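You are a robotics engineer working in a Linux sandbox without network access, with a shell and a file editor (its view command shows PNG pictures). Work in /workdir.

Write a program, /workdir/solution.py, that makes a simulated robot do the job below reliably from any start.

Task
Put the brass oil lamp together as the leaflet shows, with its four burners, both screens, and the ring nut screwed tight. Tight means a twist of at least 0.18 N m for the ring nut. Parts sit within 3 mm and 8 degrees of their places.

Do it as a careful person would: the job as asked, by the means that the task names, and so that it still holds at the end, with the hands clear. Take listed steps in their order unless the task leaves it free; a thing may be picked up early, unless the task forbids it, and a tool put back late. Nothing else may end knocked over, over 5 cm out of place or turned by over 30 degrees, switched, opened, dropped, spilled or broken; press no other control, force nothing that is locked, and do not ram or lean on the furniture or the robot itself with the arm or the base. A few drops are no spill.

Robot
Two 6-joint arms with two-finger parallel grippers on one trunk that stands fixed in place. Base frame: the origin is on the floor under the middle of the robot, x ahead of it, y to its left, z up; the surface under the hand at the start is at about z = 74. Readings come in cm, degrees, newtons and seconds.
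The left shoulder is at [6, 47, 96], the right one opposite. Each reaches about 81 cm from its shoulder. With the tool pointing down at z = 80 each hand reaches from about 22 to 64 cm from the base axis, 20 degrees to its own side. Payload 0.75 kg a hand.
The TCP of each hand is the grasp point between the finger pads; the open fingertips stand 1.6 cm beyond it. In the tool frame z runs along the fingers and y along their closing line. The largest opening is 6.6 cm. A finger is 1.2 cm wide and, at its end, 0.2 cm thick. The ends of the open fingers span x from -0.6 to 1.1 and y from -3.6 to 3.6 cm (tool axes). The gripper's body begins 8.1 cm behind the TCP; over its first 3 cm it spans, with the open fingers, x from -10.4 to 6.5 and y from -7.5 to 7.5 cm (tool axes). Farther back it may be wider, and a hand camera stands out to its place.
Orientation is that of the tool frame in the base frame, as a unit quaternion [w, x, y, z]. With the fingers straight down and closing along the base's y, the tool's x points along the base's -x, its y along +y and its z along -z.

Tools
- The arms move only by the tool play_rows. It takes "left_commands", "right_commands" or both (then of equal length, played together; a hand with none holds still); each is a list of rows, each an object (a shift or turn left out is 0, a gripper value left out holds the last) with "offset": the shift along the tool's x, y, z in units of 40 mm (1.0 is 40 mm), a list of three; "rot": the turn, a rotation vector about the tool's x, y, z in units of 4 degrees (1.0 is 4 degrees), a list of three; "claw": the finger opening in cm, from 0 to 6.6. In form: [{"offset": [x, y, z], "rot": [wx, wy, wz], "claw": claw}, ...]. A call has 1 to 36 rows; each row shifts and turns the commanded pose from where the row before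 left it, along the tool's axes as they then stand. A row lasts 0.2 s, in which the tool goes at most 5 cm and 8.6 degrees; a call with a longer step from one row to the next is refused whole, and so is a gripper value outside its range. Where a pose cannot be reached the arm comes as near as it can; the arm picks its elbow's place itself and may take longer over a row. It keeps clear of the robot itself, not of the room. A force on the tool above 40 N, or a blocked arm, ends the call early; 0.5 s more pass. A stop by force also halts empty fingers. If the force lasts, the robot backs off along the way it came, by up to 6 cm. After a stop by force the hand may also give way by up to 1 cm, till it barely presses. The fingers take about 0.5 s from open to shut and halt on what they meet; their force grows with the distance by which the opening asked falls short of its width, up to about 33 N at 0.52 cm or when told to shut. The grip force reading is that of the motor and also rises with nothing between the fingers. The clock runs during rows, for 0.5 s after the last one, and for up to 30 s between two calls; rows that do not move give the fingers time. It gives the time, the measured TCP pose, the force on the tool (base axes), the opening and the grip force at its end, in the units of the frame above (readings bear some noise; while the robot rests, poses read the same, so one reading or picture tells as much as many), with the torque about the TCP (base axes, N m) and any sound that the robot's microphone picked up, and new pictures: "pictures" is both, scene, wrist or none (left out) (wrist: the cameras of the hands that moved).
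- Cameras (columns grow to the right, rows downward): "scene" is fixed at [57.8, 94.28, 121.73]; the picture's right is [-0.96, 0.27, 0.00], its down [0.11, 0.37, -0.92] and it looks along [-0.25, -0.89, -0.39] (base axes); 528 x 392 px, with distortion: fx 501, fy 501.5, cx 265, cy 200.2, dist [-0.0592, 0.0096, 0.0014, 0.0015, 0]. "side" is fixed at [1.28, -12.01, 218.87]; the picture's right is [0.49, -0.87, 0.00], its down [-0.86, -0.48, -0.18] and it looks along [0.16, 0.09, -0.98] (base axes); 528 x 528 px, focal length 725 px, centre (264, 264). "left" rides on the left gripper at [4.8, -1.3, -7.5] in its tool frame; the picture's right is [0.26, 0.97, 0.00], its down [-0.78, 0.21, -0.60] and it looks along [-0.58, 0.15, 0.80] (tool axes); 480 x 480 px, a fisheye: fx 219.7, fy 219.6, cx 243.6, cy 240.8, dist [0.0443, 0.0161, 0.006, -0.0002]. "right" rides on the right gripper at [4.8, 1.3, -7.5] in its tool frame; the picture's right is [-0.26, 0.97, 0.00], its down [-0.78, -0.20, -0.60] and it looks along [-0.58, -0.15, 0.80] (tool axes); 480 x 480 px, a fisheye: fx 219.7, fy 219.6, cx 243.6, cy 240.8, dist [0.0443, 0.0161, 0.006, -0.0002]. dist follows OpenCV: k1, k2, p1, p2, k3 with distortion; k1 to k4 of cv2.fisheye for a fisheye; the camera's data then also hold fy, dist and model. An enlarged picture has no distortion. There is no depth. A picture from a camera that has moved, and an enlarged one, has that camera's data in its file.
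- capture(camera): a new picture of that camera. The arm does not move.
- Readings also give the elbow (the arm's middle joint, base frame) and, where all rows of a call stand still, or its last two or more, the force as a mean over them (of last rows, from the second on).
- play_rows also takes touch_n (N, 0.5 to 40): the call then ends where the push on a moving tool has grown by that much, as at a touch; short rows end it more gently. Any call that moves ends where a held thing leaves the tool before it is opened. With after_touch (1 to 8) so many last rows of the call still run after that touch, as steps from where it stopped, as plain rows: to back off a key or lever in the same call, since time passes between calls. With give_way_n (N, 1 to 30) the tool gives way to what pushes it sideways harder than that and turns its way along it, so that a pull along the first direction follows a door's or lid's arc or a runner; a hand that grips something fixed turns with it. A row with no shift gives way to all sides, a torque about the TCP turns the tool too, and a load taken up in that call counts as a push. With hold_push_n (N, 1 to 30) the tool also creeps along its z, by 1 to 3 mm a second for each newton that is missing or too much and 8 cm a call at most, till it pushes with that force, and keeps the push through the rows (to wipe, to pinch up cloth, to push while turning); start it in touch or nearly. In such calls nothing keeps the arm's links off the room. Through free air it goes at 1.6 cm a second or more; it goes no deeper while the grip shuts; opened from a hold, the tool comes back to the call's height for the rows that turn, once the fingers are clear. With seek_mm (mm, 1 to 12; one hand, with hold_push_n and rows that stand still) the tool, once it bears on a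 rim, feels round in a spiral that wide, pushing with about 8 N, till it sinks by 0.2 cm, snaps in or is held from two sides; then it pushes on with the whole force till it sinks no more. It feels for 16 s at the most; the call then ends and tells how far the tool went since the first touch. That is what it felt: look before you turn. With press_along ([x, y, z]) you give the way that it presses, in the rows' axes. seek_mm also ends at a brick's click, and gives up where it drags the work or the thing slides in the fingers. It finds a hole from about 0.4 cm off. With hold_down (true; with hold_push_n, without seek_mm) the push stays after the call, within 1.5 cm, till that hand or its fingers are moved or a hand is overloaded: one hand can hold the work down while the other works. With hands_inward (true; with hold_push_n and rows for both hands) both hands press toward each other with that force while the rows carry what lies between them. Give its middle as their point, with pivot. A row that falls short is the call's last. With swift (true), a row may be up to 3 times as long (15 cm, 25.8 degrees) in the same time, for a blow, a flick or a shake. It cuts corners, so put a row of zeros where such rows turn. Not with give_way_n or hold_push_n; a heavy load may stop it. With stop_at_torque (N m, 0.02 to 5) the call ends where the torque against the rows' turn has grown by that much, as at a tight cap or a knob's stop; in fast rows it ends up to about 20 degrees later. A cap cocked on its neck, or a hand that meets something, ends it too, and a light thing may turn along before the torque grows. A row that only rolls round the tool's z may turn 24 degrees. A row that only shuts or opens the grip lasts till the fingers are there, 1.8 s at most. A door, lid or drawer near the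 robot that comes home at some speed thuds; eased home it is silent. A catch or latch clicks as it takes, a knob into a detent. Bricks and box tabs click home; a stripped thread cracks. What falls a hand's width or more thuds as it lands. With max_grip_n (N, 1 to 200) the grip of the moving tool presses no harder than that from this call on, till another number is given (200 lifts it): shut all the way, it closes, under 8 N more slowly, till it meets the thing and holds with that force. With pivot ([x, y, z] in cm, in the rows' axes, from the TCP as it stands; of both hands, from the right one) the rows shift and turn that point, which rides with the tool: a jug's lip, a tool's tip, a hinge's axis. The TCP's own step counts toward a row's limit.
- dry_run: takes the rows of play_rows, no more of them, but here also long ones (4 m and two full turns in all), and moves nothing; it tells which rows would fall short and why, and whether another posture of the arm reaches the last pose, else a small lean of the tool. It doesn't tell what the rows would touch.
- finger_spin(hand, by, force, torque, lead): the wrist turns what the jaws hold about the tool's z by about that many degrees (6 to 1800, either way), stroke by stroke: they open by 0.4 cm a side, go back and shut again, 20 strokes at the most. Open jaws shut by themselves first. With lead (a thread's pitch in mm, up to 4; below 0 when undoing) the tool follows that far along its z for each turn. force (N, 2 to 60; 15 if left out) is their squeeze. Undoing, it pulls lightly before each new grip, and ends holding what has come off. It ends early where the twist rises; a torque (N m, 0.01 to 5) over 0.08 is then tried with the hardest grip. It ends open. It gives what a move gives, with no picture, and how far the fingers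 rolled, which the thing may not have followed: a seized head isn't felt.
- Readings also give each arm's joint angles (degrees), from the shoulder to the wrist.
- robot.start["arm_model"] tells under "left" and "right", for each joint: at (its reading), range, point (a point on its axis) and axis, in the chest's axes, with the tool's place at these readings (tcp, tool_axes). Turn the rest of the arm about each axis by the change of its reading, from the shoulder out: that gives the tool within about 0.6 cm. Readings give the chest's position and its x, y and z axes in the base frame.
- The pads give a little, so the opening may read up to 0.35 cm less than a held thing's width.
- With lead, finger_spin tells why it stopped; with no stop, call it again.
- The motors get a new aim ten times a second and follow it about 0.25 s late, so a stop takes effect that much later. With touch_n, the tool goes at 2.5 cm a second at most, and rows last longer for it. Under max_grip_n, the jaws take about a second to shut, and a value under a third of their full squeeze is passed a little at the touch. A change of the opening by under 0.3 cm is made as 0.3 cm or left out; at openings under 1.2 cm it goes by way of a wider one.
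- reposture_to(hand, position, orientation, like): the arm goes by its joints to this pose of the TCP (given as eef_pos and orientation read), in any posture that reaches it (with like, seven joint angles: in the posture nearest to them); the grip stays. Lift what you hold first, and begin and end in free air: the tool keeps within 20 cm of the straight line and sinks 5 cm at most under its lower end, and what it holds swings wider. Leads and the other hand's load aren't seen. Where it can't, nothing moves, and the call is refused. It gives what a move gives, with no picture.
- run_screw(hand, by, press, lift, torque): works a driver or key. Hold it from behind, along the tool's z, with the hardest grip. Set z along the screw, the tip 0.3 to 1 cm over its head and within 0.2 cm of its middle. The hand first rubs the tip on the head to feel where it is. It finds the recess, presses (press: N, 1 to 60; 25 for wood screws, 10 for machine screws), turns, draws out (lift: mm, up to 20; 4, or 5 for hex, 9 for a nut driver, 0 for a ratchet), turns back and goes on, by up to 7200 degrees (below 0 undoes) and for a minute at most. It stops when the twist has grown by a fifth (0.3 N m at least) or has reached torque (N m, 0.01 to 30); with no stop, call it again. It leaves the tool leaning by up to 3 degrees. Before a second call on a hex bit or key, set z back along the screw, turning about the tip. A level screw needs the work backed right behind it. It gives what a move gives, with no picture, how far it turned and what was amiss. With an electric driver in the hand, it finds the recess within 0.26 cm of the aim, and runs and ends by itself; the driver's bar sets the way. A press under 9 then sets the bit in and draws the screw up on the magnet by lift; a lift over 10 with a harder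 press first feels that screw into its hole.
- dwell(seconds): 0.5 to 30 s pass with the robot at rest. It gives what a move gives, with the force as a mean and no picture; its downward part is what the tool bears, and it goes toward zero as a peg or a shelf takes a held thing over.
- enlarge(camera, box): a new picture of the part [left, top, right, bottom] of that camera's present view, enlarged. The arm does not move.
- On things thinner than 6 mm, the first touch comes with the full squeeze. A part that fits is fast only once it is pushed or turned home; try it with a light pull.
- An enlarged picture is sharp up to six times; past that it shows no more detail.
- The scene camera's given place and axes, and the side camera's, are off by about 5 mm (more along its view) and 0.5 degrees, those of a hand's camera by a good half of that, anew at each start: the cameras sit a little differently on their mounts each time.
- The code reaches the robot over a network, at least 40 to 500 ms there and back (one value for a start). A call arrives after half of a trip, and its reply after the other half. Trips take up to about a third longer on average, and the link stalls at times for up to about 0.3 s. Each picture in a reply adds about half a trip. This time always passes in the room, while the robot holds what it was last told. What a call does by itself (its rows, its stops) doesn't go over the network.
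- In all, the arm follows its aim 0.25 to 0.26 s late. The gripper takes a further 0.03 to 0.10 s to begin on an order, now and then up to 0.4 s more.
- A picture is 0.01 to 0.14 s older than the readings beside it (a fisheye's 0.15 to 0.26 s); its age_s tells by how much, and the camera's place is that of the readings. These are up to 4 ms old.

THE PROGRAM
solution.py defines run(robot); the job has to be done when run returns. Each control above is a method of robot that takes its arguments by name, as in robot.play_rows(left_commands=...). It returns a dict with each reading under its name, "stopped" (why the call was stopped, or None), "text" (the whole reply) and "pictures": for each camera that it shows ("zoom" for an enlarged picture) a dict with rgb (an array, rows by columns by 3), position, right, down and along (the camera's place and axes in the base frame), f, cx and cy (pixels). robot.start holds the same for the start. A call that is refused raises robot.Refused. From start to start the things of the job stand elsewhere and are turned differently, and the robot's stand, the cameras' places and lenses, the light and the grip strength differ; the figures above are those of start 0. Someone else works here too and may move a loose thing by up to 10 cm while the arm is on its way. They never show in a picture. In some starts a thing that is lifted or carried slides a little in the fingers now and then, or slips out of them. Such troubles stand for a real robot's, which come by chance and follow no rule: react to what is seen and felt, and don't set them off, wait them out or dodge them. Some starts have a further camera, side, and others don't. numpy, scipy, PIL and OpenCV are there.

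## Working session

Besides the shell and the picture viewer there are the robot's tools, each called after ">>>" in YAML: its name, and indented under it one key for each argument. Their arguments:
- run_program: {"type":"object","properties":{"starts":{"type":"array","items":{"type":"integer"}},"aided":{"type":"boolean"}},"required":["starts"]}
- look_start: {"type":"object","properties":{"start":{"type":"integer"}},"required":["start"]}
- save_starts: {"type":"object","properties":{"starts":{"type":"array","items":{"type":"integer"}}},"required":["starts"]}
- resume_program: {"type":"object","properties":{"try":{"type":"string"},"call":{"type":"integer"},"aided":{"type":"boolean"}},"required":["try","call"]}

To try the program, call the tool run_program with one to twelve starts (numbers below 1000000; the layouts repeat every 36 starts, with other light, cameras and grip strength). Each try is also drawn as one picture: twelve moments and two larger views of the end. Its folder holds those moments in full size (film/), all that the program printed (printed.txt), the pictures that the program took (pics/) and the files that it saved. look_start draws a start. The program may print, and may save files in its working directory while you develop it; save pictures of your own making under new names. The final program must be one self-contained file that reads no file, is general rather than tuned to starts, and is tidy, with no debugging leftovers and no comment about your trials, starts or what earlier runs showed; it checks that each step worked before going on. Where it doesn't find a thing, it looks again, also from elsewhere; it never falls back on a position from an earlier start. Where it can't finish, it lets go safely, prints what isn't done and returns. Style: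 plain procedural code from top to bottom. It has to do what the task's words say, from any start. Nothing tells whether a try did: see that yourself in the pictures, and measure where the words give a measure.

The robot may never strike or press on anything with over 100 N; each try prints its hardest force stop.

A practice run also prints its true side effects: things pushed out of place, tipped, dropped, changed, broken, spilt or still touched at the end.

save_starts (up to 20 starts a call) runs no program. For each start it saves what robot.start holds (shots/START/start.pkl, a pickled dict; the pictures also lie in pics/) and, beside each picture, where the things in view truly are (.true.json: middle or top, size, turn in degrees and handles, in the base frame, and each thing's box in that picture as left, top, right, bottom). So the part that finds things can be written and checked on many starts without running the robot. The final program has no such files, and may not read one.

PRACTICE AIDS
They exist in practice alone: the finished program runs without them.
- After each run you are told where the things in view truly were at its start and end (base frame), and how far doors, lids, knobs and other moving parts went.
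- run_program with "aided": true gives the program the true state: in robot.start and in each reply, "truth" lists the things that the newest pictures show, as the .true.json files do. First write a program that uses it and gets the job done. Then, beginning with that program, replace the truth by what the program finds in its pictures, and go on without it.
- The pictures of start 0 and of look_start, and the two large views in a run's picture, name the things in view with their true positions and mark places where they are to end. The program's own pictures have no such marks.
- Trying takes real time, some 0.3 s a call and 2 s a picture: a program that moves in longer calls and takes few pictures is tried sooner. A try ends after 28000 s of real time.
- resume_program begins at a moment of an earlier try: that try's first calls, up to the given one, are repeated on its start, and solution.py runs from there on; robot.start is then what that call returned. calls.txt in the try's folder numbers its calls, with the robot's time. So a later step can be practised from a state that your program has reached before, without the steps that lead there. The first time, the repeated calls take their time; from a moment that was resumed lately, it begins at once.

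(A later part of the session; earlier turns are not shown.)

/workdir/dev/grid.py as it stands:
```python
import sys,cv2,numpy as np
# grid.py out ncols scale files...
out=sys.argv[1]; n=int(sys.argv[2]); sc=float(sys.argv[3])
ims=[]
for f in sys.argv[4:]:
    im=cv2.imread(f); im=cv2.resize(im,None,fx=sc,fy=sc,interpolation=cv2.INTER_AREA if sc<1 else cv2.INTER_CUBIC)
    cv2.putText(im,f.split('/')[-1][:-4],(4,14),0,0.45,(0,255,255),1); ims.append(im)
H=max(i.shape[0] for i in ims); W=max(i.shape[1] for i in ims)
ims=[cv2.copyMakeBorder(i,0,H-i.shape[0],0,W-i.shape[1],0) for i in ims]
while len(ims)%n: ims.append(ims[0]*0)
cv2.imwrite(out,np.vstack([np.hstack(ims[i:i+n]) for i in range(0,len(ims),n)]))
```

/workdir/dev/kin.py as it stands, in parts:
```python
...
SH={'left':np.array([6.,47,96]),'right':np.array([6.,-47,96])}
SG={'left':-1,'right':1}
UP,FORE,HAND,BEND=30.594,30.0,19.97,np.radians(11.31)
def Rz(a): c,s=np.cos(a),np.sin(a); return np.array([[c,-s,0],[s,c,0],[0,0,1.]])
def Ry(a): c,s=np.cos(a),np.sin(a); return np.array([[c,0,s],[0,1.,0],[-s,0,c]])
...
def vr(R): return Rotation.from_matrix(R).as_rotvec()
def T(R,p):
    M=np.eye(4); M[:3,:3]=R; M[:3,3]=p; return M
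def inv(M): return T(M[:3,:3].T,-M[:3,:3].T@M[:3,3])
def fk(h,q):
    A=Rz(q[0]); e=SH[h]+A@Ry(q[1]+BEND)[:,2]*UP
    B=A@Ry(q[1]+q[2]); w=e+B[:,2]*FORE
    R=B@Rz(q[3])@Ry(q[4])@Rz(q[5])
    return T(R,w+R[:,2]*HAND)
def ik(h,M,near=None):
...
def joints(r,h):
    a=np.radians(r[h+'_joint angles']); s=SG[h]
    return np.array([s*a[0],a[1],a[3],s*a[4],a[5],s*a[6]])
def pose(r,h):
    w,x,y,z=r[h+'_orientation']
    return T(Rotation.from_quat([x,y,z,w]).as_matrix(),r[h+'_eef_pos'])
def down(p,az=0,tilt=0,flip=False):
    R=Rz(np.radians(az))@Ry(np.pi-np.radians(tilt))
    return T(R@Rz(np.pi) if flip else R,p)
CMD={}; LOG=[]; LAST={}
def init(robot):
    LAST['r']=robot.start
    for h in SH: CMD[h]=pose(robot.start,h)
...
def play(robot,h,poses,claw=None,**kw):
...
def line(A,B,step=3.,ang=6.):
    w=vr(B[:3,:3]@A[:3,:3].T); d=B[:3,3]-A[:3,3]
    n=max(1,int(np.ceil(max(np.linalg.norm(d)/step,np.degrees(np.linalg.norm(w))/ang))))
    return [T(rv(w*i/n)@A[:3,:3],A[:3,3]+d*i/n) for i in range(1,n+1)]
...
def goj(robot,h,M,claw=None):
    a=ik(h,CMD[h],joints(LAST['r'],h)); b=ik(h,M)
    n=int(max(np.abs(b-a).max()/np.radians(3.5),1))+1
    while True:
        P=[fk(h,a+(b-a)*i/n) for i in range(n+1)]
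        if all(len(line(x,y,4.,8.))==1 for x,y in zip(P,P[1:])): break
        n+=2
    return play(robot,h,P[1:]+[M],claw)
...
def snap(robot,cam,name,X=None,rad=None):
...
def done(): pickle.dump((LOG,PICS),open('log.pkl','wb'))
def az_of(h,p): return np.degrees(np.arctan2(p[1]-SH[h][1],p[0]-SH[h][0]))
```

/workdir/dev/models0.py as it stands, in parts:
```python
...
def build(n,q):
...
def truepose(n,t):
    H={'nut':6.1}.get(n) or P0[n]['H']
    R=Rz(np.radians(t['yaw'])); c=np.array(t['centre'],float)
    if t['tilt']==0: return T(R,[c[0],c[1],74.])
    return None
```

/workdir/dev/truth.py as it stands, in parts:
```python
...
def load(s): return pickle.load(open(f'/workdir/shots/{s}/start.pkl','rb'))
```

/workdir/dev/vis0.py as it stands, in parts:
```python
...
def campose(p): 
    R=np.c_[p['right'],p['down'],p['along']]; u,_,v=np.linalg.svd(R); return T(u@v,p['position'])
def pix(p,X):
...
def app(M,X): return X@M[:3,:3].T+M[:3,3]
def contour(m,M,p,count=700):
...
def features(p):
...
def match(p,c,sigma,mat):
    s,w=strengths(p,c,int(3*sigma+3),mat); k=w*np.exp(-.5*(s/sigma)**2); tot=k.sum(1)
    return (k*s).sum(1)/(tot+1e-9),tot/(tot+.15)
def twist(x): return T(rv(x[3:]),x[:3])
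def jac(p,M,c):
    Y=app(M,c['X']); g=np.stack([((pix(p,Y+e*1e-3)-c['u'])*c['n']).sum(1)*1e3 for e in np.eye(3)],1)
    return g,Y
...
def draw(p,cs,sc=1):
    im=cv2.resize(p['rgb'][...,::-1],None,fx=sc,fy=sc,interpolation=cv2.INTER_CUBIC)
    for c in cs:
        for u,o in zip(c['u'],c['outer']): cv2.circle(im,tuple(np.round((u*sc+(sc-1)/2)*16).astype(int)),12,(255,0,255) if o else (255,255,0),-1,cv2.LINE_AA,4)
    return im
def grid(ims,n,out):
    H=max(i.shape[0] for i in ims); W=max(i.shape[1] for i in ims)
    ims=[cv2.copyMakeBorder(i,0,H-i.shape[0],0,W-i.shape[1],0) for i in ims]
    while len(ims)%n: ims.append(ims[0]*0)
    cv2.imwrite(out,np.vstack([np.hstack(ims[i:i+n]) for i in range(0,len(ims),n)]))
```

View /workdir/dev/g.png

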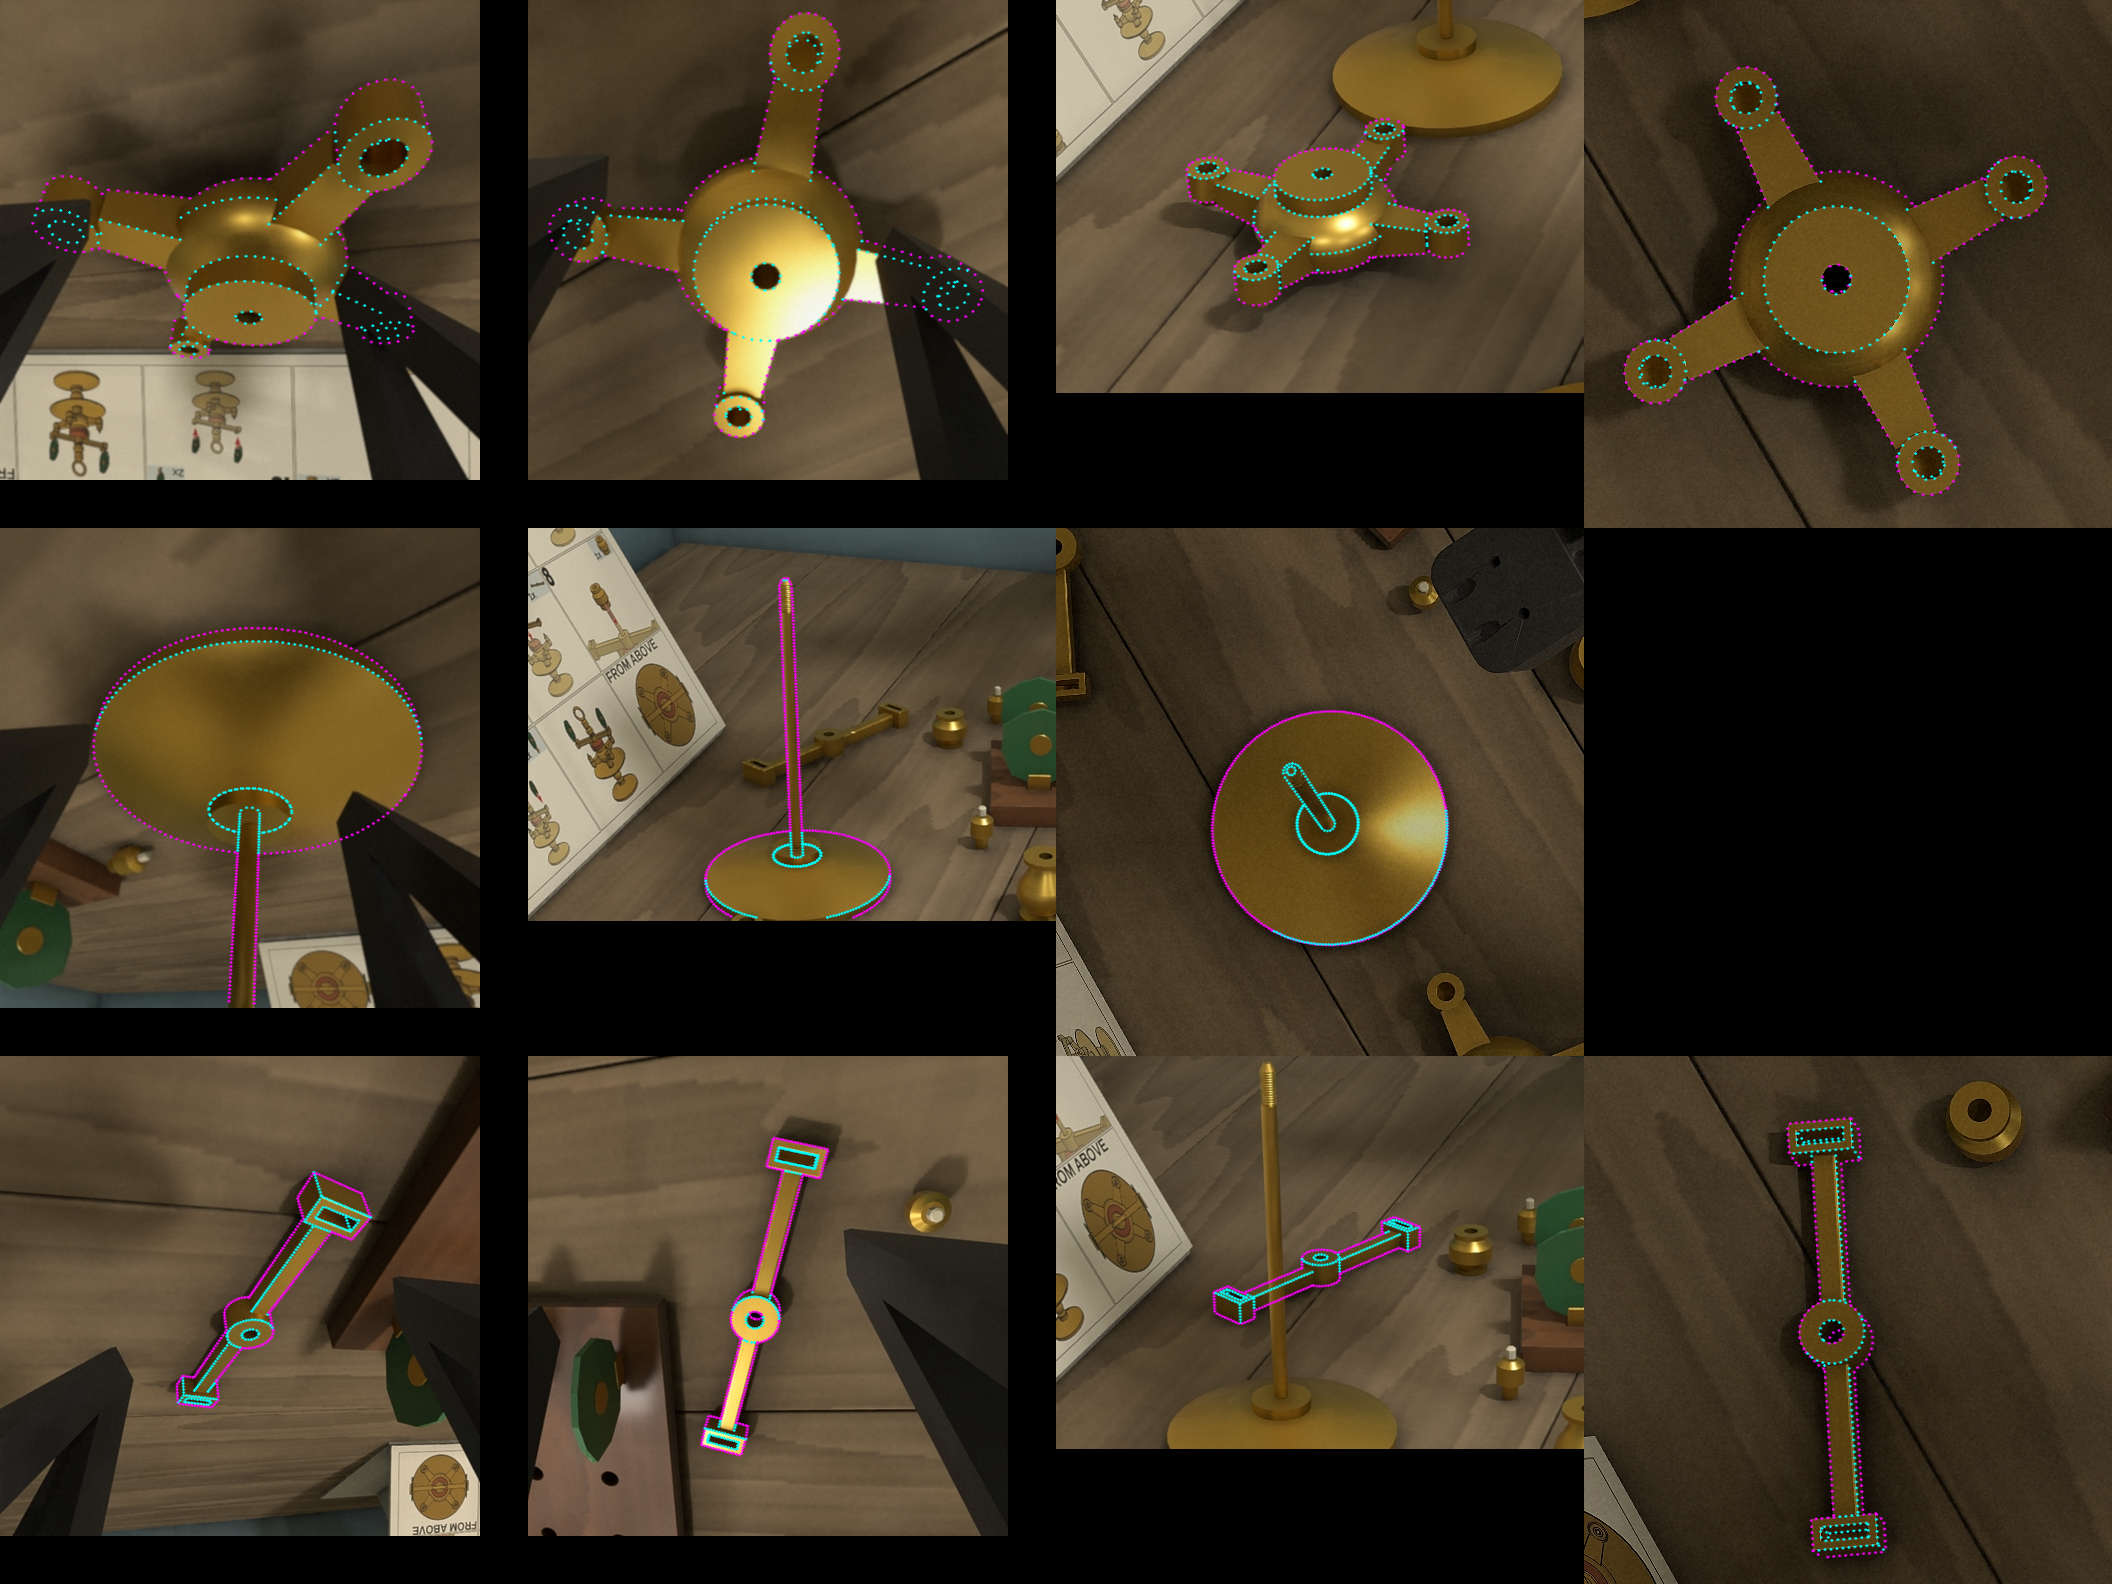

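```bash
cd /workdir; cat > dev/e3.py <<'E'
def run(robot):
    init(robot); rng=np.random.default_rng(int(robot.start['left_eef_pos'][0]*100))
    th={t['name']:np.array(t['centre']) for t in robot.start['truth']}
    goj(robot,'left',down([25,35,108],-20,0)); goj(robot,'right',down([25,-35,108],20,0))
    c=th['green screen']; snap(robot,'scene','screen_scene',c,4)
    for h in SH:
        k=0
        for w in (6.6,3.0,1.5):
            play(robot,h,[CMD[h]]*2,claw=w); snap(robot,h,'%s_fing%d'%(h,w*10),pose(LAST['r'],h)[:3,3],5); snap(robot,h,'%s_fingfull%d'%(h,w*10))
        play(robot,h,[CMD[h]]*2,claw=6.6)
        while k<22:
            p=np.array([rng.uniform(25,48),-SG[h]*rng.uniform(-5,35),rng.uniform(100,106)])
            tilt=rng.uniform(0,50); flip=rng.random()<.4
            M=down(p,az_of(h,p)+rng.uniform(-70,70),tilt*(1 if flip else .6),flip)
            if rng.random()<.4: M=down(p,rng.uniform(-180,180),0)
            q=ik(h,M)
            if q is None or abs(q[5])>2.9 or q[4]>2.1 or abs(q[3])>1.3 or q[2]<.4: continue
            goj(robot,h,M); play(robot,h,[M]); snap(robot,h,'%s_%02d'%(h,k)); k+=1
        goj(robot,h,down([25,-35*SG[h],108],20*SG[h],0))
    done()
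E
cat dev/kin.py dev/e3.py > solution.py
```

```text
(no output)
```

>>> run_program:
  starts: [2,7,11,13]
  aided: true

```text
start 2: the program ran to its end; ended at 419 s after 179 calls; force stops 0; side effects: none; picture: runs/008_start2/film.png
truly, at the start (base frame, cm): lamp foot middle [38.2, 9.9, 84.5], turned 169.0 degrees; baluster stem middle [49.9, 4.1, 76.2], turned 169.0 degrees; drip dish middle [34.8, 39.9, 75.2], turned 122.0 degrees; oil font middle [54.1, 26.2, 76.1], turned 10.0 degrees; wick burner middle [24.6, 15.5, 75.6], turned -116.0 degrees; wick burner middle [53.5, -14.8, 75.6], turned -152.0 degrees; wick burner middle [44.2, 25.3, 75.6], turned 70.0 degrees; wick burner middle [49.4, 9.4, 75.6], turned 85.0 degrees; copper lid middle [60.3, 39.8, 74.9], turned -71.0 degrees; screen bracket middle [48.5, -24.8, 74.7], turned 31.0 degrees; ball spacer middle [27.9, -22.3, 75.4], turned -127.0 degrees; green screen middle [41.1, -5.0, 78.2], turned -91.0 degrees; green screen middle [41.0, -11.0, 78.2], turned -91.0 degrees; ring nut middle [61.1, -6.3, 74.9], turned 72.0 degrees; burner holder middle [35.3, -7.6, 74.8], turned -91.0 degrees; leaflet middle [76.4, 5.1, 87.3], turned -90.0 degrees
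truly, at the end (base frame, cm): lamp foot middle [38.2, 9.9, 84.5], turned 169.0 degrees; baluster stem middle [49.9, 4.1, 76.2], turned 169.0 degrees; drip dish middle [34.8, 39.9, 75.2], turned 122.0 degrees; oil font middle [54.1, 26.2, 76.1], turned 10.0 degrees; wick burner middle [24.6, 15.5, 75.6], turned -116.0 degrees; wick burner middle [53.5, -14.8, 75.6], turned -152.0 degrees; wick burner middle [44.2, 25.3, 75.6], turned 70.0 degrees; wick burner middle [49.4, 9.4, 75.6], turned 85.0 degrees; copper lid middle [60.3, 39.8, 74.9], turned -71.0 degrees; screen bracket middle [48.5, -24.8, 74.7], turned 31.0 degrees; ball spacer middle [27.9, -22.3, 75.4], turned -127.0 degrees; green screen middle [41.1, -5.0, 78.2], turned -91.0 degrees; green screen middle [41.0, -11.0, 78.2], turned -91.0 degrees; ring nut middle [61.1, -6.3, 74.9], turned 72.0 degrees; burner holder middle [35.3, -7.6, 74.8], turned -91.0 degrees

start 7: the program ran to its end; ended at 349 s after 170 calls; force stops 0; side effects: none; picture: runs/008_start7/film.png
truly, at the start (base frame, cm): lamp foot middle [36.5, 0.0, 84.5], turned 162.0 degrees; baluster stem middle [53.0, -4.3, 76.2], turned 172.0 degrees; drip dish middle [40.9, 31.0, 75.2], turned 79.0 degrees; oil font middle [56.3, 11.3, 76.1], turned -85.0 degrees; wick burner middle [62.9, -0.1, 75.6], turned -63.0 degrees; wick burner middle [61.4, -13.9, 75.6], turned -161.0 degrees; wick burner middle [46.8, 2.0, 75.6], turned 74.0 degrees; wick burner middle [50.4, -45.6, 75.6], turned -43.0 degrees; copper lid middle [55.2, 22.9, 74.9], turned -103.0 degrees; screen bracket middle [61.8, -32.3, 74.7], turned 133.0 degrees; ball spacer middle [40.7, -43.9, 75.4], turned 6.0 degrees; green screen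 middle [48.5, -16.5, 78.2], turned -90.0 degrees; green screen middle [48.5, -22.5, 78.2], turned -90.0 degrees; ring nut middle [49.1, -31.0, 74.9], turned -147.0 degrees; burner holder middle [42.8, -19.2, 74.8], turned -90.0 degrees
truly, at the end (base frame, cm): lamp foot middle [36.5, 0.0, 84.5], turned 162.0 degrees; baluster stem middle [53.0, -4.3, 76.2], turned 172.0 degrees; drip dish middle [40.9, 31.0, 75.2], turned 79.0 degrees; oil font middle [56.3, 11.3, 76.1], turned -85.0 degrees; wick burner middle [62.9, -0.1, 75.6], turned -63.0 degrees; wick burner middle [61.4, -13.9, 75.6], turned -161.0 degrees; wick burner middle [46.8, 2.0, 75.6], turned 74.0 degrees; wick burner middle [50.4, -45.6, 75.6], turned -43.0 degrees; copper lid middle [55.2, 22.9, 74.9], turned -103.0 degrees; screen bracket middle [61.8, -32.3, 74.7], turned 133.0 degrees; ball spacer middle [40.7, -43.9, 75.4], turned 6.0 degrees; green screen middle [48.5, -16.5, 78.2], turned -90.0 degrees; green screen middle [48.5, -22.5, 78.2], turned -90.0 degrees; ring nut middle [49.1, -31.0, 74.9], turned -147.0 degrees; burner holder middle [42.8, -19.2, 74.8], turned -90.0 degrees

start 11: the program ran to its end; ended at 412 s after 173 calls; force stops 0; side effects: none; picture: runs/008_start11/film.png
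truly, at the start (base frame, cm): lamp foot middle [53.4, 5.4, 84.5], turned 104.0 degrees; baluster stem middle [30.4, 6.7, 76.2], turned -178.0 degrees; drip dish middle [37.9, 36.3, 75.2], turned -91.0 degrees; oil font middle [60.7, 29.1, 76.1], turned -176.0 degrees; wick burner middle [37.5, 4.9, 75.6], turned -132.0 degrees; wick burner middle [32.9, -29.1, 75.6], turned -40.0 degrees; wick burner middle [31.3, -33.4, 75.6], turned 16.0 degrees; wick burner middle [40.3, -27.9, 75.6], turned 103.0 degrees; copper lid middle [54.4, 44.6, 74.9], turned -117.0 degrees; screen bracket middle [55.7, -28.6, 74.7], turned -172.0 degrees; ball spacer middle [31.8, -24.2, 75.4], turned 84.0 degrees; green screen middle [48.2, -10.4, 78.2], turned -88.0 degrees; green screen middle [48.4, -16.4, 78.2], turned -88.0 degrees; ring nut middle [64.8, -15.9, 74.9], turned 65.0 degrees; burner holder middle [42.5, -13.4, 74.8], turned -88.0 degrees
truly, at the end (base frame, cm): lamp foot middle [60.6, 4.1, 84.5], turned 107.0 degrees; baluster stem middle [30.4, 6.7, 76.2], turned -178.0 degrees; drip dish middle [37.9, 36.3, 75.2], turned -91.0 degrees; oil font middle [60.7, 29.1, 76.1], turned -176.0 degrees; wick burner middle [37.5, 4.9, 75.6], turned -132.0 degrees; wick burner middle [32.9, -29.1, 75.6], turned -40.0 degrees; wick burner middle [31.3, -33.4, 75.6], turned 16.0 degrees; wick burner middle [40.3, -27.9, 75.6], turned 103.0 degrees; copper lid middle [54.4, 44.6, 74.9], turned -117.0 degrees; screen bracket middle [55.7, -28.6, 74.7], turned -172.0 degrees; ball spacer middle [31.8, -24.2, 75.4], turned 84.0 degrees; green screen middle [48.2, -10.4, 78.2], turned -88.0 degrees; green screen middle [48.4, -16.4, 78.2], turned -88.0 degrees; ring nut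 middle [64.8, -15.9, 74.9], turned 65.0 degrees; burner holder middle [42.5, -13.4, 74.8], turned -88.0 degrees

start 13: the program ran to its end; ended at 368 s after 170 calls; force stops 0; side effects: none; picture: runs/008_start13/film.png
truly, at the start (base frame, cm): lamp foot middle [43.5, 9.0, 84.5], turned -90.0 degrees; baluster stem middle [26.8, 6.7, 76.2], turned -72.0 degrees; drip dish middle [34.2, 50.7, 75.2], turned -135.0 degrees; oil font middle [43.6, 25.4, 76.1], turned -138.0 degrees; wick burner middle [24.7, -5.3, 75.6], turned 66.0 degrees; wick burner middle [37.3, -18.7, 75.6], turned 17.0 degrees; wick burner middle [35.8, -23.8, 75.6], turned 82.0 degrees; wick burner middle [59.6, -13.1, 75.6], turned -144.0 degrees; copper lid middle [60.3, 41.3, 74.9], turned -55.0 degrees; screen bracket middle [55.0, 2.4, 74.7], turned -90.0 degrees; ball spacer middle [30.7, -22.8, 75.4], turned 157.0 degrees; green screen middle [42.9, -5.6, 78.2], turned -91.0 degrees; green screen middle [42.8, -11.6, 78.2], turned -91.0 degrees; ring nut middle [47.1, -24.8, 74.9], turned 22.0 degrees; burner holder middle [37.1, -8.2, 74.8], turned -91.0 degrees
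truly, at the end (base frame, cm): lamp foot middle [43.5, 9.0, 84.5], turned -90.0 degrees; baluster stem middle [26.8, 6.7, 76.2], turned -72.0 degrees; drip dish middle [34.2, 50.7, 75.2], turned -135.0 degrees; oil font middle [43.6, 25.4, 76.1], turned -138.0 degrees; wick burner middle [24.7, -5.3, 75.6], turned 66.0 degrees; wick burner middle [37.3, -18.7, 75.6], turned 17.0 degrees; wick burner middle [35.8, -23.8, 75.6], turned 82.0 degrees; wick burner middle [59.6, -13.1, 75.6], turned -144.0 degrees; copper lid middle [60.3, 41.3, 74.9], turned -55.0 degrees; screen bracket middle [55.0, 2.4, 74.7], turned -90.0 degrees; ball spacer middle [30.7, -22.8, 75.4], turned 157.0 degrees; green screen middle [42.9, -5.6, 78.2], turned -91.0 degrees; green screen middle [42.8, -11.6, 78.2], turned -91.0 degrees; ring nut middle [47.1, -24.8, 74.9], turned 22.0 degrees; burner holder middle [37.1, -8.2, 74.8], turned -91.0 degrees
```

```bash
cd /workdir/dev; cat > f3.py <<'E'
from models0 import *
P1=pickle.load(open('P1.pkl','rb')); P1['foot'].update(z1=1.75,z2=2.4,r=.4); P1['dish'].update(z0=.7,z1=.95,z2=.6,H=2.4,R=7.6)
ME={n:build(n,P1[n]) for n in P1}
out=[]; ims=[]
for s in (2,7,11,13):
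    LOG,PICS=pickle.load(open(f'/workdir/runs/008_start{s}/log.pkl','rb')); prev=None
    for p in PICS:
        if not p['name'][-2:].isdigit() or 'fing' in p['name']: continue
        h=p['cam']; C0=campose(p); Tm=pose(p['read'],h); obs=[]
        for t in p['truth']:
            n=t['name'].split()[-1]
            if n=='foot' and prev!=t['centre']: prev=t['centre']; print(s,p['name'],'foot',prev,p['read'][h+'_eef_pos'])
            if n in ME and t['tilt']==0: obs.append((n,truepose(n,t)))
        best=None
        # coarse: rotate about the wrist
        cs=[(n,O,contour(ME[n],inv(C0)@O,p,150)) for n,O in obs]; cs=[c for c in cs if len(c[2]['X'])>3]
        X=np.vstack([app(O,c['X'][c['outer']]) for n,O,c in cs if n!='lid']); nn=np.vstack([c['n'][c['outer']] for n,O,c in cs if n!='lid'])
        if len(X)<60: continue
        features(p); m=cv2.GaussianBlur(p['brass'],(0,0),1.5); gx,gy=cv2.Sobel(m,-1,1,0),cv2.Sobel(m,-1,0,1)
        for a in np.arange(-6,6.1,.75):
            for b in np.arange(-6,6.1,.75):
                for cc in (-3,0,3):
                    C=Tm@T(np.eye(3),[0,0,-15])@twist(np.r_[0,0,0,np.radians([a,b,cc])])@T(np.eye(3),[0,0,15])@inv(Tm)@C0
                    u=np.clip(pix(p,app(inv(C),X)).round().astype(int),0,479)
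                    sc=-(gx[u[:,1],u[:,0]]*nn[:,0]+gy[u[:,1],u[:,0]]*nn[:,1]).sum()
                    if best is None or sc>best[0]: best=(sc,C)
        C=best[1]
        for sg in (4,4,3,3,2,2,1.5,1.5,1,1,1):
            Hh=np.diag([1,1,1,100,100,100.]); b=np.zeros(6); cs=[]; ws=[]
            for n,O in obs:
                M=inv(C)@O; c=contour(ME[n],M,p,200)
                if len(c['X'])<3: continue
                r,w=match(p,c,sg,'copper' if n=='lid' else 'brass'); g,Y=jac(p,M,c); J=-np.c_[g,np.cross(Y,g)]
                Hh+=J.T@(J*w[:,None]); b+=J.T@(w*r); cs.append(c); ws.append(w)
            C=C@twist(np.linalg.solve(Hh,b))
        cov=np.linalg.inv(Hh); E=inv(Tm)@C@inv(C0)@Tm
        out.append(dict(s=s,h=h,Tm=Tm,C0=C0,C=C,q=np.concatenate(ws).mean(),info=Hh,force=p['read'][h+'_wrist_force'],torque=p['read'][h+'_torque'],j=joints(p['read'],h)))
        if s==2: print(p['name'],'q %.2f'%out[-1]['q'],np.round(E[:3,3],2),np.round(np.degrees(vr(E[:3,:3])),1),'sd',np.round(np.sqrt(np.diag(cov))[[0,1,2]],2),np.round(np.degrees(out[-1]['j'])))
        if len(ims)<8: ims.append(draw(p,cs))
pickle.dump(out,open('camerr.pkl','wb')); grid(ims,4,'g.png')
E
time python3 f3.py
```

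```text
2 left_00 foot [38.2, 9.9, 84.5] [35.81, 31.2, 104.3]
left_00 q 0.59 [-0.23  0.08  0.12] [ 0.2 -1.1  4.5] sd [0.07 0.06 0.03] [-28.  -4.  98.  -0.  86.  79.]
left_01 q 0.67 [0.17 0.57 0.23] [-0.5  0.9  4.3] sd [0.07 0.06 0.04] [ -36.    6.   91.   -0.   82. -151.]
left_02 q 0.55 [ 0.28 -0.1   0.24] [1.4 0.3 4.1] sd [0.05 0.08 0.04] [-56.   2.  95.   4.  76. -28.]
left_03 q 0.62 [-0.01 -0.08  0.21] [ 1.2 -0.4  4.4] sd [0.04 0.05 0.03] [-44.  20.  66.  -2.  84.  14.]
left_04 q 0.54 [-0.12  0.34  0.17] [-0.9 -0.2  3.9] sd [0.03 0.04 0.04] [-60.   3.  97.  11.  60. 151.]
left_05 q 0.54 [-0.51  0.31  0.34] [-0.1 -0.5  4.9] sd [0.08 0.12 0.1 ] [-66.  34.  43.   1. 103.  97.]
left_06 q 0.63 [0.2  0.37 0.3 ] [0.2 1.4 4.7] sd [0.05 0.08 0.03] [ -64.   40.   40.   -9.   96. -115.]
left_07 q 0.59 [0.14 0.36 0.29] [-0.4  1.4  4.5] sd [0.04 0.07 0.04] [ -56.   31.   58.    0.   92. -134.]
left_08 q 0.64 [0.41 0.76 0.33] [-0.4  0.6  4.2] sd [0.1  0.13 0.1 ] [ -44.  -16.  114.   -0.   82. -149.]
left_09 q 0.62 [-0.14  0.07  0.16] [ 0.7 -1.   4.3] sd [0.04 0.05 0.03] [-48.  20.  68. -13.  79.  46.]
left_10 q 0.66 [-0.13 -0.14  0.12] [ 1.5 -0.5  4.4] sd [0.06 0.08 0.03] [-47. -11. 105.  -0.  86.  21.]
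left_11 q 0.64 [-0.11  0.12  0.11] [ 0.8 -0.4  3.6] sd [0.04 0.07 0.04] [-41.  -1. 104. -13.  51.  28.]
left_12 q 0.64 [0.33 0.04 0.28] [1.1 0.7 4.2] sd [0.04 0.07 0.04] [-66.  22.  70.  16.  72. -45.]
left_13 q 0.65 [0.42 0.21 0.24] [0.8 1.1 4.1] sd [0.08 0.06 0.04] [-41.  -5. 109.  17.  68. -64.]
left_14 q 0.51 [-0.17  0.38  0.22] [-1.2  0.3  4.6] sd [0.03 0.04 0.04] [-45.  21.  69.   0.  90. 165.]
left_15 q 0.43 [-0.15  0.22  0.18] [-0.8 -0.3  4.2] sd [0.05 0.1  0.04] [-52.  28.  60.  21.  63. 143.]
left_16 q 0.61 [0.1  0.36 0.23] [-0.6  1.4  4.6] sd [0.05 0.05 0.03] [ -46.   20.   68.    0.   92. -134.]
left_17 q 0.64 [-0.07  0.01  0.22] [ 0.4 -1.3  4.3] sd [0.07 0.07 0.03] [-33.  14.  78.  -9.  85.  60.]
left_18 q 0.66 [-0.3   0.3   0.23] [-0.2 -1.2  4.4] sd [0.05 0.05 0.05] [-66.  -5.  99.  21.  80. 106.]
left_19 q 0.50 [ 0.36 -0.01  0.23] [1.3 0.2 4.1] sd [0.04 0.07 0.05] [-54.   9.  88.   6.  73. -30.]
left_20 q 0.59 [-0.19  0.5   0.14] [-0.9 -0.3  4.2] sd [0.05 0.05 0.05] [-49.  -9. 103.   9.  71. 150.]
left_21 q 0.60 [0.01 0.24 0.22] [-0.9  1.   4.4] sd [0.06 0.06 0.03] [ -46.   33.   44.   -7.   85. -158.]
right_00 q 0.40 [ 0.45 -0.64  0.22] [1.  0.3 3.8] sd [0.08 0.14 0.05] [64. 27. 56.  0. 97. 52.]
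right_01 q 0.49 [ 0.57 -0.55  0.17] [0.  0.9 3.7] sd [0.12 0.09 0.04] [48. 14. 75.  2. 76. -6.]
right_02 q 0.65 [ 0.15 -0.32  0.15] [ 0.4 -0.9  4. ] sd [0.05 0.07 0.07] [ 19. -13. 124.  15.  29. 160.]
right_03 q 0.59 [ 0.35 -0.46 -0.04] [-0.9  0.8  3.9] sd [0.07 0.06 0.03] [ 32.   3.  99.  18.  64. -53.]
right_04 q 0.48 [ 0.31 -0.22  0.04] [-0.8 -0.4  3.7] sd [0.09 0.16 0.08] [  39.   25.   56.    0.   99. -122.]
right_05 q 0.48 [ 0.29 -0.62  0.11] [0.6 1.  3.9] sd [0.09 0.08 0.04] [48. 13. 86. -2. 80. 35.]
right_06 q 0.47 [ 0.5  -0.62  0.17] [ 0.8 -0.1  3.9] sd [0.13 0.14 0.09] [ 43.  -1. 102.   0.  80.  64.]
right_07 q 0.58 [ 0.35 -0.71  0.24] [0.8 0.9 3.8] sd [0.05 0.05 0.03] [ 57.  26.  62. -16.  72.  41.]
right_08 q 0.56 [ 0.13 -0.47  0.17] [ 0.6 -0.8  3.8] sd [0.16 0.17 0.12] [ 53.  20.  68.  -0.  93. 137.]
right_09 q 0.55 [ 0.12 -0.39  0.11] [1.3 0.7 3.8] sd [0.11 0.09 0.07] [45. 38. 42. -8. 96. 63.]
right_10 q 0.63 [ 0.51 -0.6   0.28] [-0.1  0.8  3.8] sd [0.08 0.09 0.11] [ 26.  -8. 114.   0.  50.   1.]
right_11 q 0.62 [-0.06 -0.05 -0.15] [1.8 0.3 3.9] sd [0.32 0.17 0.13] [ 40.  13.  79.   0.  88. 102.]
right_12 q 0.60 [ 0.22 -0.58  0.11] [1.  0.6 3.8] sd [0.08 0.08 0.05] [49. 20. 66. -1. 93. 60.]
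right_13 q 0.55 [ 0.15 -0.28 -0.26] [-0.5 -0.6  3.9] sd [0.07 0.12 0.09] [  19.    7.   89.    1.   85. -152.]
right_14 q 0.45 [ 0.53 -0.52 -0.04] [-1.5  0.1  3.7] sd [0.14 0.08 0.05] [ 48.  13.  74.   0.  92. -80.]
right_15 q 0.48 [ 0.26 -0.23 -0.01] [-0.9  0.   3.8] sd [0.11 0.11 0.09] [  40.    2.   89.    0.   90. -107.]
right_16 q 0.58 [ 0.35 -0.16  0.11] [-0.8 -0.7  3.8] sd [0.04 0.04 0.04] [  59.   34.   48.    0.   98. -135.]
right_17 q 0.62 [ 0.04 -0.33  0.14] [ 0.7 -0.5  3.8] sd [0.07 0.06 0.04] [ 33.  11.  87.  24.  51. 140.]
right_18 q 0.64 [ 0.19 -0.31  0.02] [ 0.3 -0.9  3.7] sd [0.09 0.08 0.06] [ 38.  33.  50.   1.  97. 163.]
right_19 q 0.53 [ 0.02 -0.47  0.04] [0.9 0.1 3.7] sd [0.07 0.07 0.05] [ 37.   7.  99.  33.  64. 104.]
right_20 q 0.43 [ 0.46 -0.39 -0.04] [-1.2 -0.3  3.8] sd [0.08 0.08 0.06] [  44.   12.   81.    0.   86. -102.]
right_21 q 0.49 [-0.95 -0.88  0.49] [-0.2  3.5  3.7] sd [0.42 0.52 0.31] [24.  9. 82. -6. 78. 32.]
7 left_00 foot [36.5, 0.0, 84.5] [26.72, 30.62, 105.96]
11 left_00 foot [53.4, 5.4, 84.5] [43.62, 13.55, 103.97]
11 left_06 foot [60.6, 4.1, 84.5] [47.49, 15.53, 101.55]
13 left_00 foot [43.5, 9.0, 84.5] [40.44, 31.06, 104.36]
real	1m48.148s
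user	2m44.900s
sys	0m0.623s
```

```bash
cd /workdir/dev; cat > f4.py <<'E'
from vis0 import *
from scipy.optimize import least_squares
D=pickle.load(open('camerr.pkl','rb'))
np.set_printoptions(precision=2,suppress=True,linewidth=200)
def grav(h,q):
    def U(q):
        A=Rz(q[0]); e=A@Ry(q[1]+BEND)[:,2]*UP; B=A@Ry(q[1]+q[2]); w=e+B[:,2]*FORE; R=B@Rz(q[3])@Ry(q[4])@Rz(q[5])
        return (0.8*e[2]*.65+0.85*(e+B[:,2]*17)[2]+.9*(w+R@[-1.5,0,8.5])[2])*.0981
    return -np.array([(U(q+e*1e-4)-U(q))*1e4 for e in np.eye(6)])
for mode in (0,1,2,3):
  print('mode',mode)
  for s in (2,7,11,13):
    for h in SH:
        d=[x for x in D if x['s']==s and x['h']==h and x['q']>.42]
        qs=[ik(h,x['Tm'],x['j']) for x in d]; gs=[grav(h,q) for q in qs]
        mount=np.mean([inv(x['Tm'])@x['C0'] for x in d],0); u,_,v=np.linalg.svd(mount[:3,:3]); mount[:3,:3]=u@v
        def errs(z):
            o=[]
            for x,q,g in zip(d,qs,gs):
                dq=z[:6].copy()
                if mode in(1,3): dq+=z[12:18]*g
                if mode>=2: dq+=z[18:24]*np.tanh(g/.02)
                C=fk(h,q+np.radians(dq))@mount@twist(np.r_[z[6:9],np.radians(z[9:12])]); E=inv(x['C'])@C
                o.append(np.r_[E[:3,3],vr(E[:3,:3])])
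            return np.array(o)
        Ls=[np.linalg.cholesky(np.linalg.inv(np.linalg.inv(x['info'])+np.diag([.05]*3+[.001]*3)**2)).T for x in d]
        f=lambda z:np.r_[np.concatenate([L@e for L,e in zip(Ls,errs(z))]),z[:6]/3,z[6:9]/.3,z[9:12]/.3,z[12:18]/[1,.3,.3,1,1,1],z[18:]/1]
        r=least_squares(f,np.zeros(24),loss='soft_l1'); e=errs(r.x); z=r.x
        print(s,h,len(d),'cost %.0f'%r.cost,'off',z[:6],'mnt',z[6:12],'c',z[12:18] if mode in(1,3) else '','b',z[18:] if mode>=2 else '','res',np.median(np.linalg.norm(e[:,:3],axis=1)).round(2),np.degrees(np.median(np.linalg.norm(e[:,3:],axis=1))).round(2))
E
time python3 f4.py
```

```text
mode 0
2 left 22 cost 53 off [ 0.32 -0.17  0.44 -1.28 -0.6   4.84] mnt [ 0.21 -0.01  0.12  0.2  -0.14 -0.09] c  b  res 0.14 0.21
2 right 21 cost 50 off [-0.23  0.45 -0.47 -0.01  0.99  3.55] mnt [-0.46 -0.04 -0.12  0.14 -0.08 -0.  ] c  b  res 0.16 0.24
7 left 21 cost 93 off [ 0.31  0.21 -0.01 -0.58  0.38 -0.12] mnt [ 0.17  0.19  0.04 -0.05  0.1   0.05] c  b  res 0.25 0.28
7 right 20 cost 105 off [ 0.05  1.77 -2.25 -2.05  3.73 -1.95] mnt [-0.08  0.13  0.69  0.05  0.18  0.11] c  b  res 0.3 0.26
11 left 21 cost 68 off [-0.66  0.7  -0.74  1.78  0.7   0.32] mnt [ 0.07  0.1  -0.28  0.07 -0.32 -0.2 ] c  b  res 0.22 0.3
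11 right 18 cost 184 off [ 1.95  0.27 -0.   -4.91 -0.89 -2.66] mnt [ 0.05  0.13 -0.49 -0.25 -0.08 -0.09] c  b  res 0.31 0.55
13 left 22 cost 100 off [-0.86  1.2  -1.18  3.31  2.05 -0.66] mnt [ 0.14  0.09  0.14 -0.11  0.07  0.03] c  b  res 0.2 0.24
13 right 17 cost 82 off [-0.34  0.35 -0.5  -0.16  1.43  0.11] mnt [ 0.25  0.18 -0.    0.06  0.07  0.03] c  b  res 0.22 0.33
mode 1
2 left 22 cost 51 off [ 0.32 -0.25  0.89 -1.29 -0.64  4.84] mnt [ 0.21 -0.    0.1   0.22 -0.14 -0.09] c [ 0.    0.01 -0.1  -0.15 -0.04 -0.02] b  res 0.14 0.22
2 right 21 cost 49 off [-0.22  0.51 -1.02 -0.02  0.98  3.56] mnt [-0.47 -0.02 -0.16  0.15 -0.09 -0.01] c [ 0.   -0.    0.14 -0.17 -0.29  0.  ] b  res 0.16 0.25
7 left 21 cost 92 off [ 0.3   0.15 -0.16 -0.58  0.37 -0.14] mnt [ 0.18  0.19  0.03 -0.05  0.09  0.05] c [-0.    0.01  0.04 -0.26 -0.08  0.02] b  res 0.26 0.27
7 right 20 cost 88 off [ 0.05  2.69 -2.99 -2.03  3.88 -1.94] mnt [-0.07  0.1   0.67  0.1   0.16  0.1 ] c [-0.   -0.11  0.12 -0.41 -0.51  0.03] b  res 0.26 0.38
11 left 21 cost 56 off [-0.65  1.22 -1.19  1.76  0.72  0.33] mnt [ 0.07  0.14 -0.37  0.1  -0.3  -0.19] c [-0.   -0.05  0.09 -0.22 -0.39  0.  ] b  res 0.22 0.26
11 right 18 cost 176 off [ 1.97 -0.08 -0.5  -4.86 -0.73 -2.62] mnt [ 0.06  0.08 -0.37 -0.23 -0.07 -0.08] c [-0.    0.03  0.11  0.58 -0.42  0.05] b  res 0.33 0.5
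13 left 22 cost 96 off [-0.85  1.33 -1.41  3.3   2.04 -0.66] mnt [ 0.14  0.13  0.08 -0.05  0.09  0.04] c [-0.   -0.01  0.06 -0.38 -0.55 -0.02] b  res 0.2 0.22
13 right 17 cost 74 off [-0.36  0.72 -0.13 -0.17  1.45  0.07] mnt [0.26 0.19 0.01 0.02 0.05 0.02] c [ 0.   -0.04 -0.11  0.46  0.12  0.01] b  res 0.18 0.3
mode 2
2 left 22 cost 52 off [ 0.32 -0.15  0.39 -1.28 -0.61  4.84] mnt [ 0.21 -0.01  0.12  0.2  -0.14 -0.09] c  b [-0.   -0.02  0.04 -0.    0.01 -0.22] res 0.14 0.21
2 right 21 cost 50 off [-0.23  0.42 -0.42 -0.01  0.99  3.55] mnt [-0.46 -0.04 -0.13  0.15 -0.09 -0.01] c  b [ 0.    0.05 -0.05 -0.02 -0.01 -0.06] res 0.16 0.24
7 left 21 cost 92 off [ 0.3   0.19 -0.   -0.58  0.36 -0.14] mnt [ 0.18  0.19  0.03 -0.04  0.09  0.05] c  b [-0.    0.02 -0.   -0.04 -0.    0.09] res 0.26 0.26
7 right 20 cost 104 off [ 0.06  1.6  -2.07 -2.06  3.74 -1.94] mnt [-0.07  0.13  0.71  0.02  0.19  0.11] c  b [-0.    0.16 -0.19  0.03  0.03  0.48] res 0.31 0.25
11 left 21 cost 68 off [-0.66  0.64 -0.66  1.78  0.69  0.32] mnt [ 0.07  0.1  -0.29  0.09 -0.31 -0.2 ] c  b [-0.    0.07 -0.07 -0.02 -0.01  0.  ] res 0.22 0.31
11 right 18 cost 178 off [ 1.95  0.18 -0.06 -4.86 -0.78 -2.61] mnt [ 0.07  0.11 -0.41 -0.26 -0.05 -0.07] c  b [-0.    0.02 -0.01  0.12 -0.01  1.05] res 0.32 0.52
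13 left 22 cost 99 off [-0.86  1.1  -1.06  3.31  2.05 -0.66] mnt [ 0.14  0.1   0.13 -0.09  0.08  0.03] c  b [ 0.    0.12 -0.11 -0.01 -0.04 -0.02] res 0.21 0.22
13 right 17 cost 81 off [-0.34  0.3  -0.46 -0.16  1.47  0.1 ] mnt [0.24 0.17 0.02 0.05 0.06 0.02] c  b [-0.    0.03 -0.05  0.04 -0.02  0.2 ] res 0.22 0.34
mode 3
2 left 22 cost 50 off [ 0.31 -0.25  0.85 -1.28 -0.65  4.83] mnt [ 0.22 -0.    0.1   0.22 -0.14 -0.08] c [-0.    0.01 -0.11 -0.27 -0.31 -0.01] b [-0.   -0.03  0.09  0.02  0.06 -0.27] res 0.14 0.22
2 right 21 cost 48 off [-0.22  0.46 -0.95 -0.02  0.98  3.55] mnt [-0.47 -0.02 -0.16  0.15 -0.08 -0.  ] c [-0.   -0.    0.15 -0.18 -0.41  0.  ] b [-0.    0.05 -0.1   0.    0.03  0.02] res 0.15 0.26
7 left 21 cost 92 off [ 0.3   0.14 -0.13 -0.58  0.37 -0.14] mnt [ 0.18  0.19  0.02 -0.05  0.09  0.05] c [-0.    0.01  0.04 -0.22 -0.17  0.  ] b [ 0.    0.02 -0.01 -0.01  0.02  0.12] res 0.26 0.26
7 right 20 cost 87 off [ 0.05  2.48 -2.71 -2.04  3.86 -1.93] mnt [-0.07  0.11  0.67  0.06  0.17  0.1 ] c [-0.   -0.11  0.11 -0.46 -0.51  0.01] b [ 0.    0.22 -0.23  0.05  0.03  0.37] res 0.26 0.36
11 left 21 cost 56 off [-0.65  1.11 -1.04  1.77  0.72  0.33] mnt [ 0.07  0.14 -0.37  0.1  -0.3  -0.19] c [ 0.   -0.05  0.08 -0.15 -0.53 -0.  ] b [-0.    0.12 -0.11 -0.02  0.02 -0.  ] res 0.22 0.26
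11 right 18 cost 174 off [ 1.96 -0.13 -0.3  -4.87 -0.76 -2.6 ] mnt [ 0.07  0.1  -0.38 -0.25 -0.07 -0.09] c [ 0.    0.04  0.08  0.36 -0.59  0.01] b [ 0.   -0.01 -0.03  0.06  0.06  1.09] res 0.33 0.47
13 left 22 cost 91 off [-0.84  1.25 -1.36  3.3   2.04 -0.63] mnt [ 0.14  0.13  0.09 -0.07  0.09  0.05] c [-0.   -0.02  0.08 -1.36 -0.51 -0.  ] b [-0.    0.13 -0.14  0.16  0.   -0.17] res 0.19 0.25
13 right 17 cost 73 off [-0.37  0.66 -0.08 -0.17  1.45  0.07] mnt [ 0.27  0.19 -0.    0.04  0.05  0.01] c [-0.   -0.05 -0.12  0.74  0.21  0.  ] b [-0.    0.07 -0.01 -0.07 -0.03  0.12] res 0.19 0.3
real	1m22.141s
user	1m21.988s
sys	0m0.248s
```

```bash
cd /workdir/dev; cat > f5.py <<'E'
from vis0 import *
np.set_printoptions(precision=2,suppress=True,linewidth=200)
def J(h,q):
    M=fk(h,q); return np.array([np.r_[(fk(h,q+e*1e-5)[:3,3]-M[:3,3])/100,vr(fk(h,q+e*1e-5)[:3,:3]@M[:3,:3].T)]*1e5 for e in np.eye(6)])
im=np.full((1000,1800,3),255,np.uint8)
for k,(run,col) in enumerate([('008_start2',(255,0,0)),('008_start7',(0,160,0)),('008_start11',(0,0,255)),('007_start5',(0,150,200))]):
    LOG,PICS=pickle.load(open(f'/workdir/runs/{run}/log.pkl','rb'))
    for h in SH:
        rows=[]; prev=None
        for hh,C,r in LOG:
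            if hh!=h: continue
            j=joints(r,h); q=ik(h,pose(r,h),j); qc=ik(h,C,j)
            if q is None or qc is None: continue
            tau=J(h,q)@np.r_[r[h+'_wrist_force'],r[h+'_torque']]
            if prev is not None and np.allclose(C,prevC): rows.append((np.degrees(q-qc),tau,mv,q))
            elif prev is not None: mv=np.degrees(q-prev)
            prev=q; prevC=C
        e,tau,mv,q=map(np.array,zip(*rows))
        print(run,h,len(e),'slope',np.array([np.polyfit(tau[:,j],e[:,j],1) for j in range(6)]).T.round(2).tolist(),'res',np.array([np.std(e[:,j]-np.polyval(np.polyfit(tau[:,j],e[:,j],1),tau[:,j])) for j in range(6)]))
        print('    +',np.array([np.median(e[mv[:,j]>2,j]) for j in range(6)]),np.array([np.std(e[mv[:,j]>2,j]) for j in range(6)]),'-',np.array([np.median(e[mv[:,j]<-2,j]) for j in range(6)]))
        for j in range(6):
            for a,b,t in zip(mv[:,j],e[:,j],tau[:,j]):
                cv2.circle(im,(int(150+300*j+np.clip(a,-25,25)*5),int(250-b*120)),2,col,-1)
                cv2.circle(im,(int(150+300*j+t/[2,6,4,.6,.6,.3][j]*130),int(750-b*120)),2,col,-1)
for y in(250,750):
    for d in(-120,0,120): cv2.line(im,(0,y+d),(1800,y+d),(200,200,200))
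cv2.imwrite('g.png',im)
E
python3 f5.py 2>/dev/null; cd ../runs/008_start2; python3 /workdir/dev/grid.py /workdir/dev/g2.png 4 0.9 left_fing66.png left_fing30.png left_fing15.png screen_scene.png left_fingfull66.png left_fingfull30.png left_fingfull15.png ../008_start11/screen_scene.png
```

```text
(no output)
```

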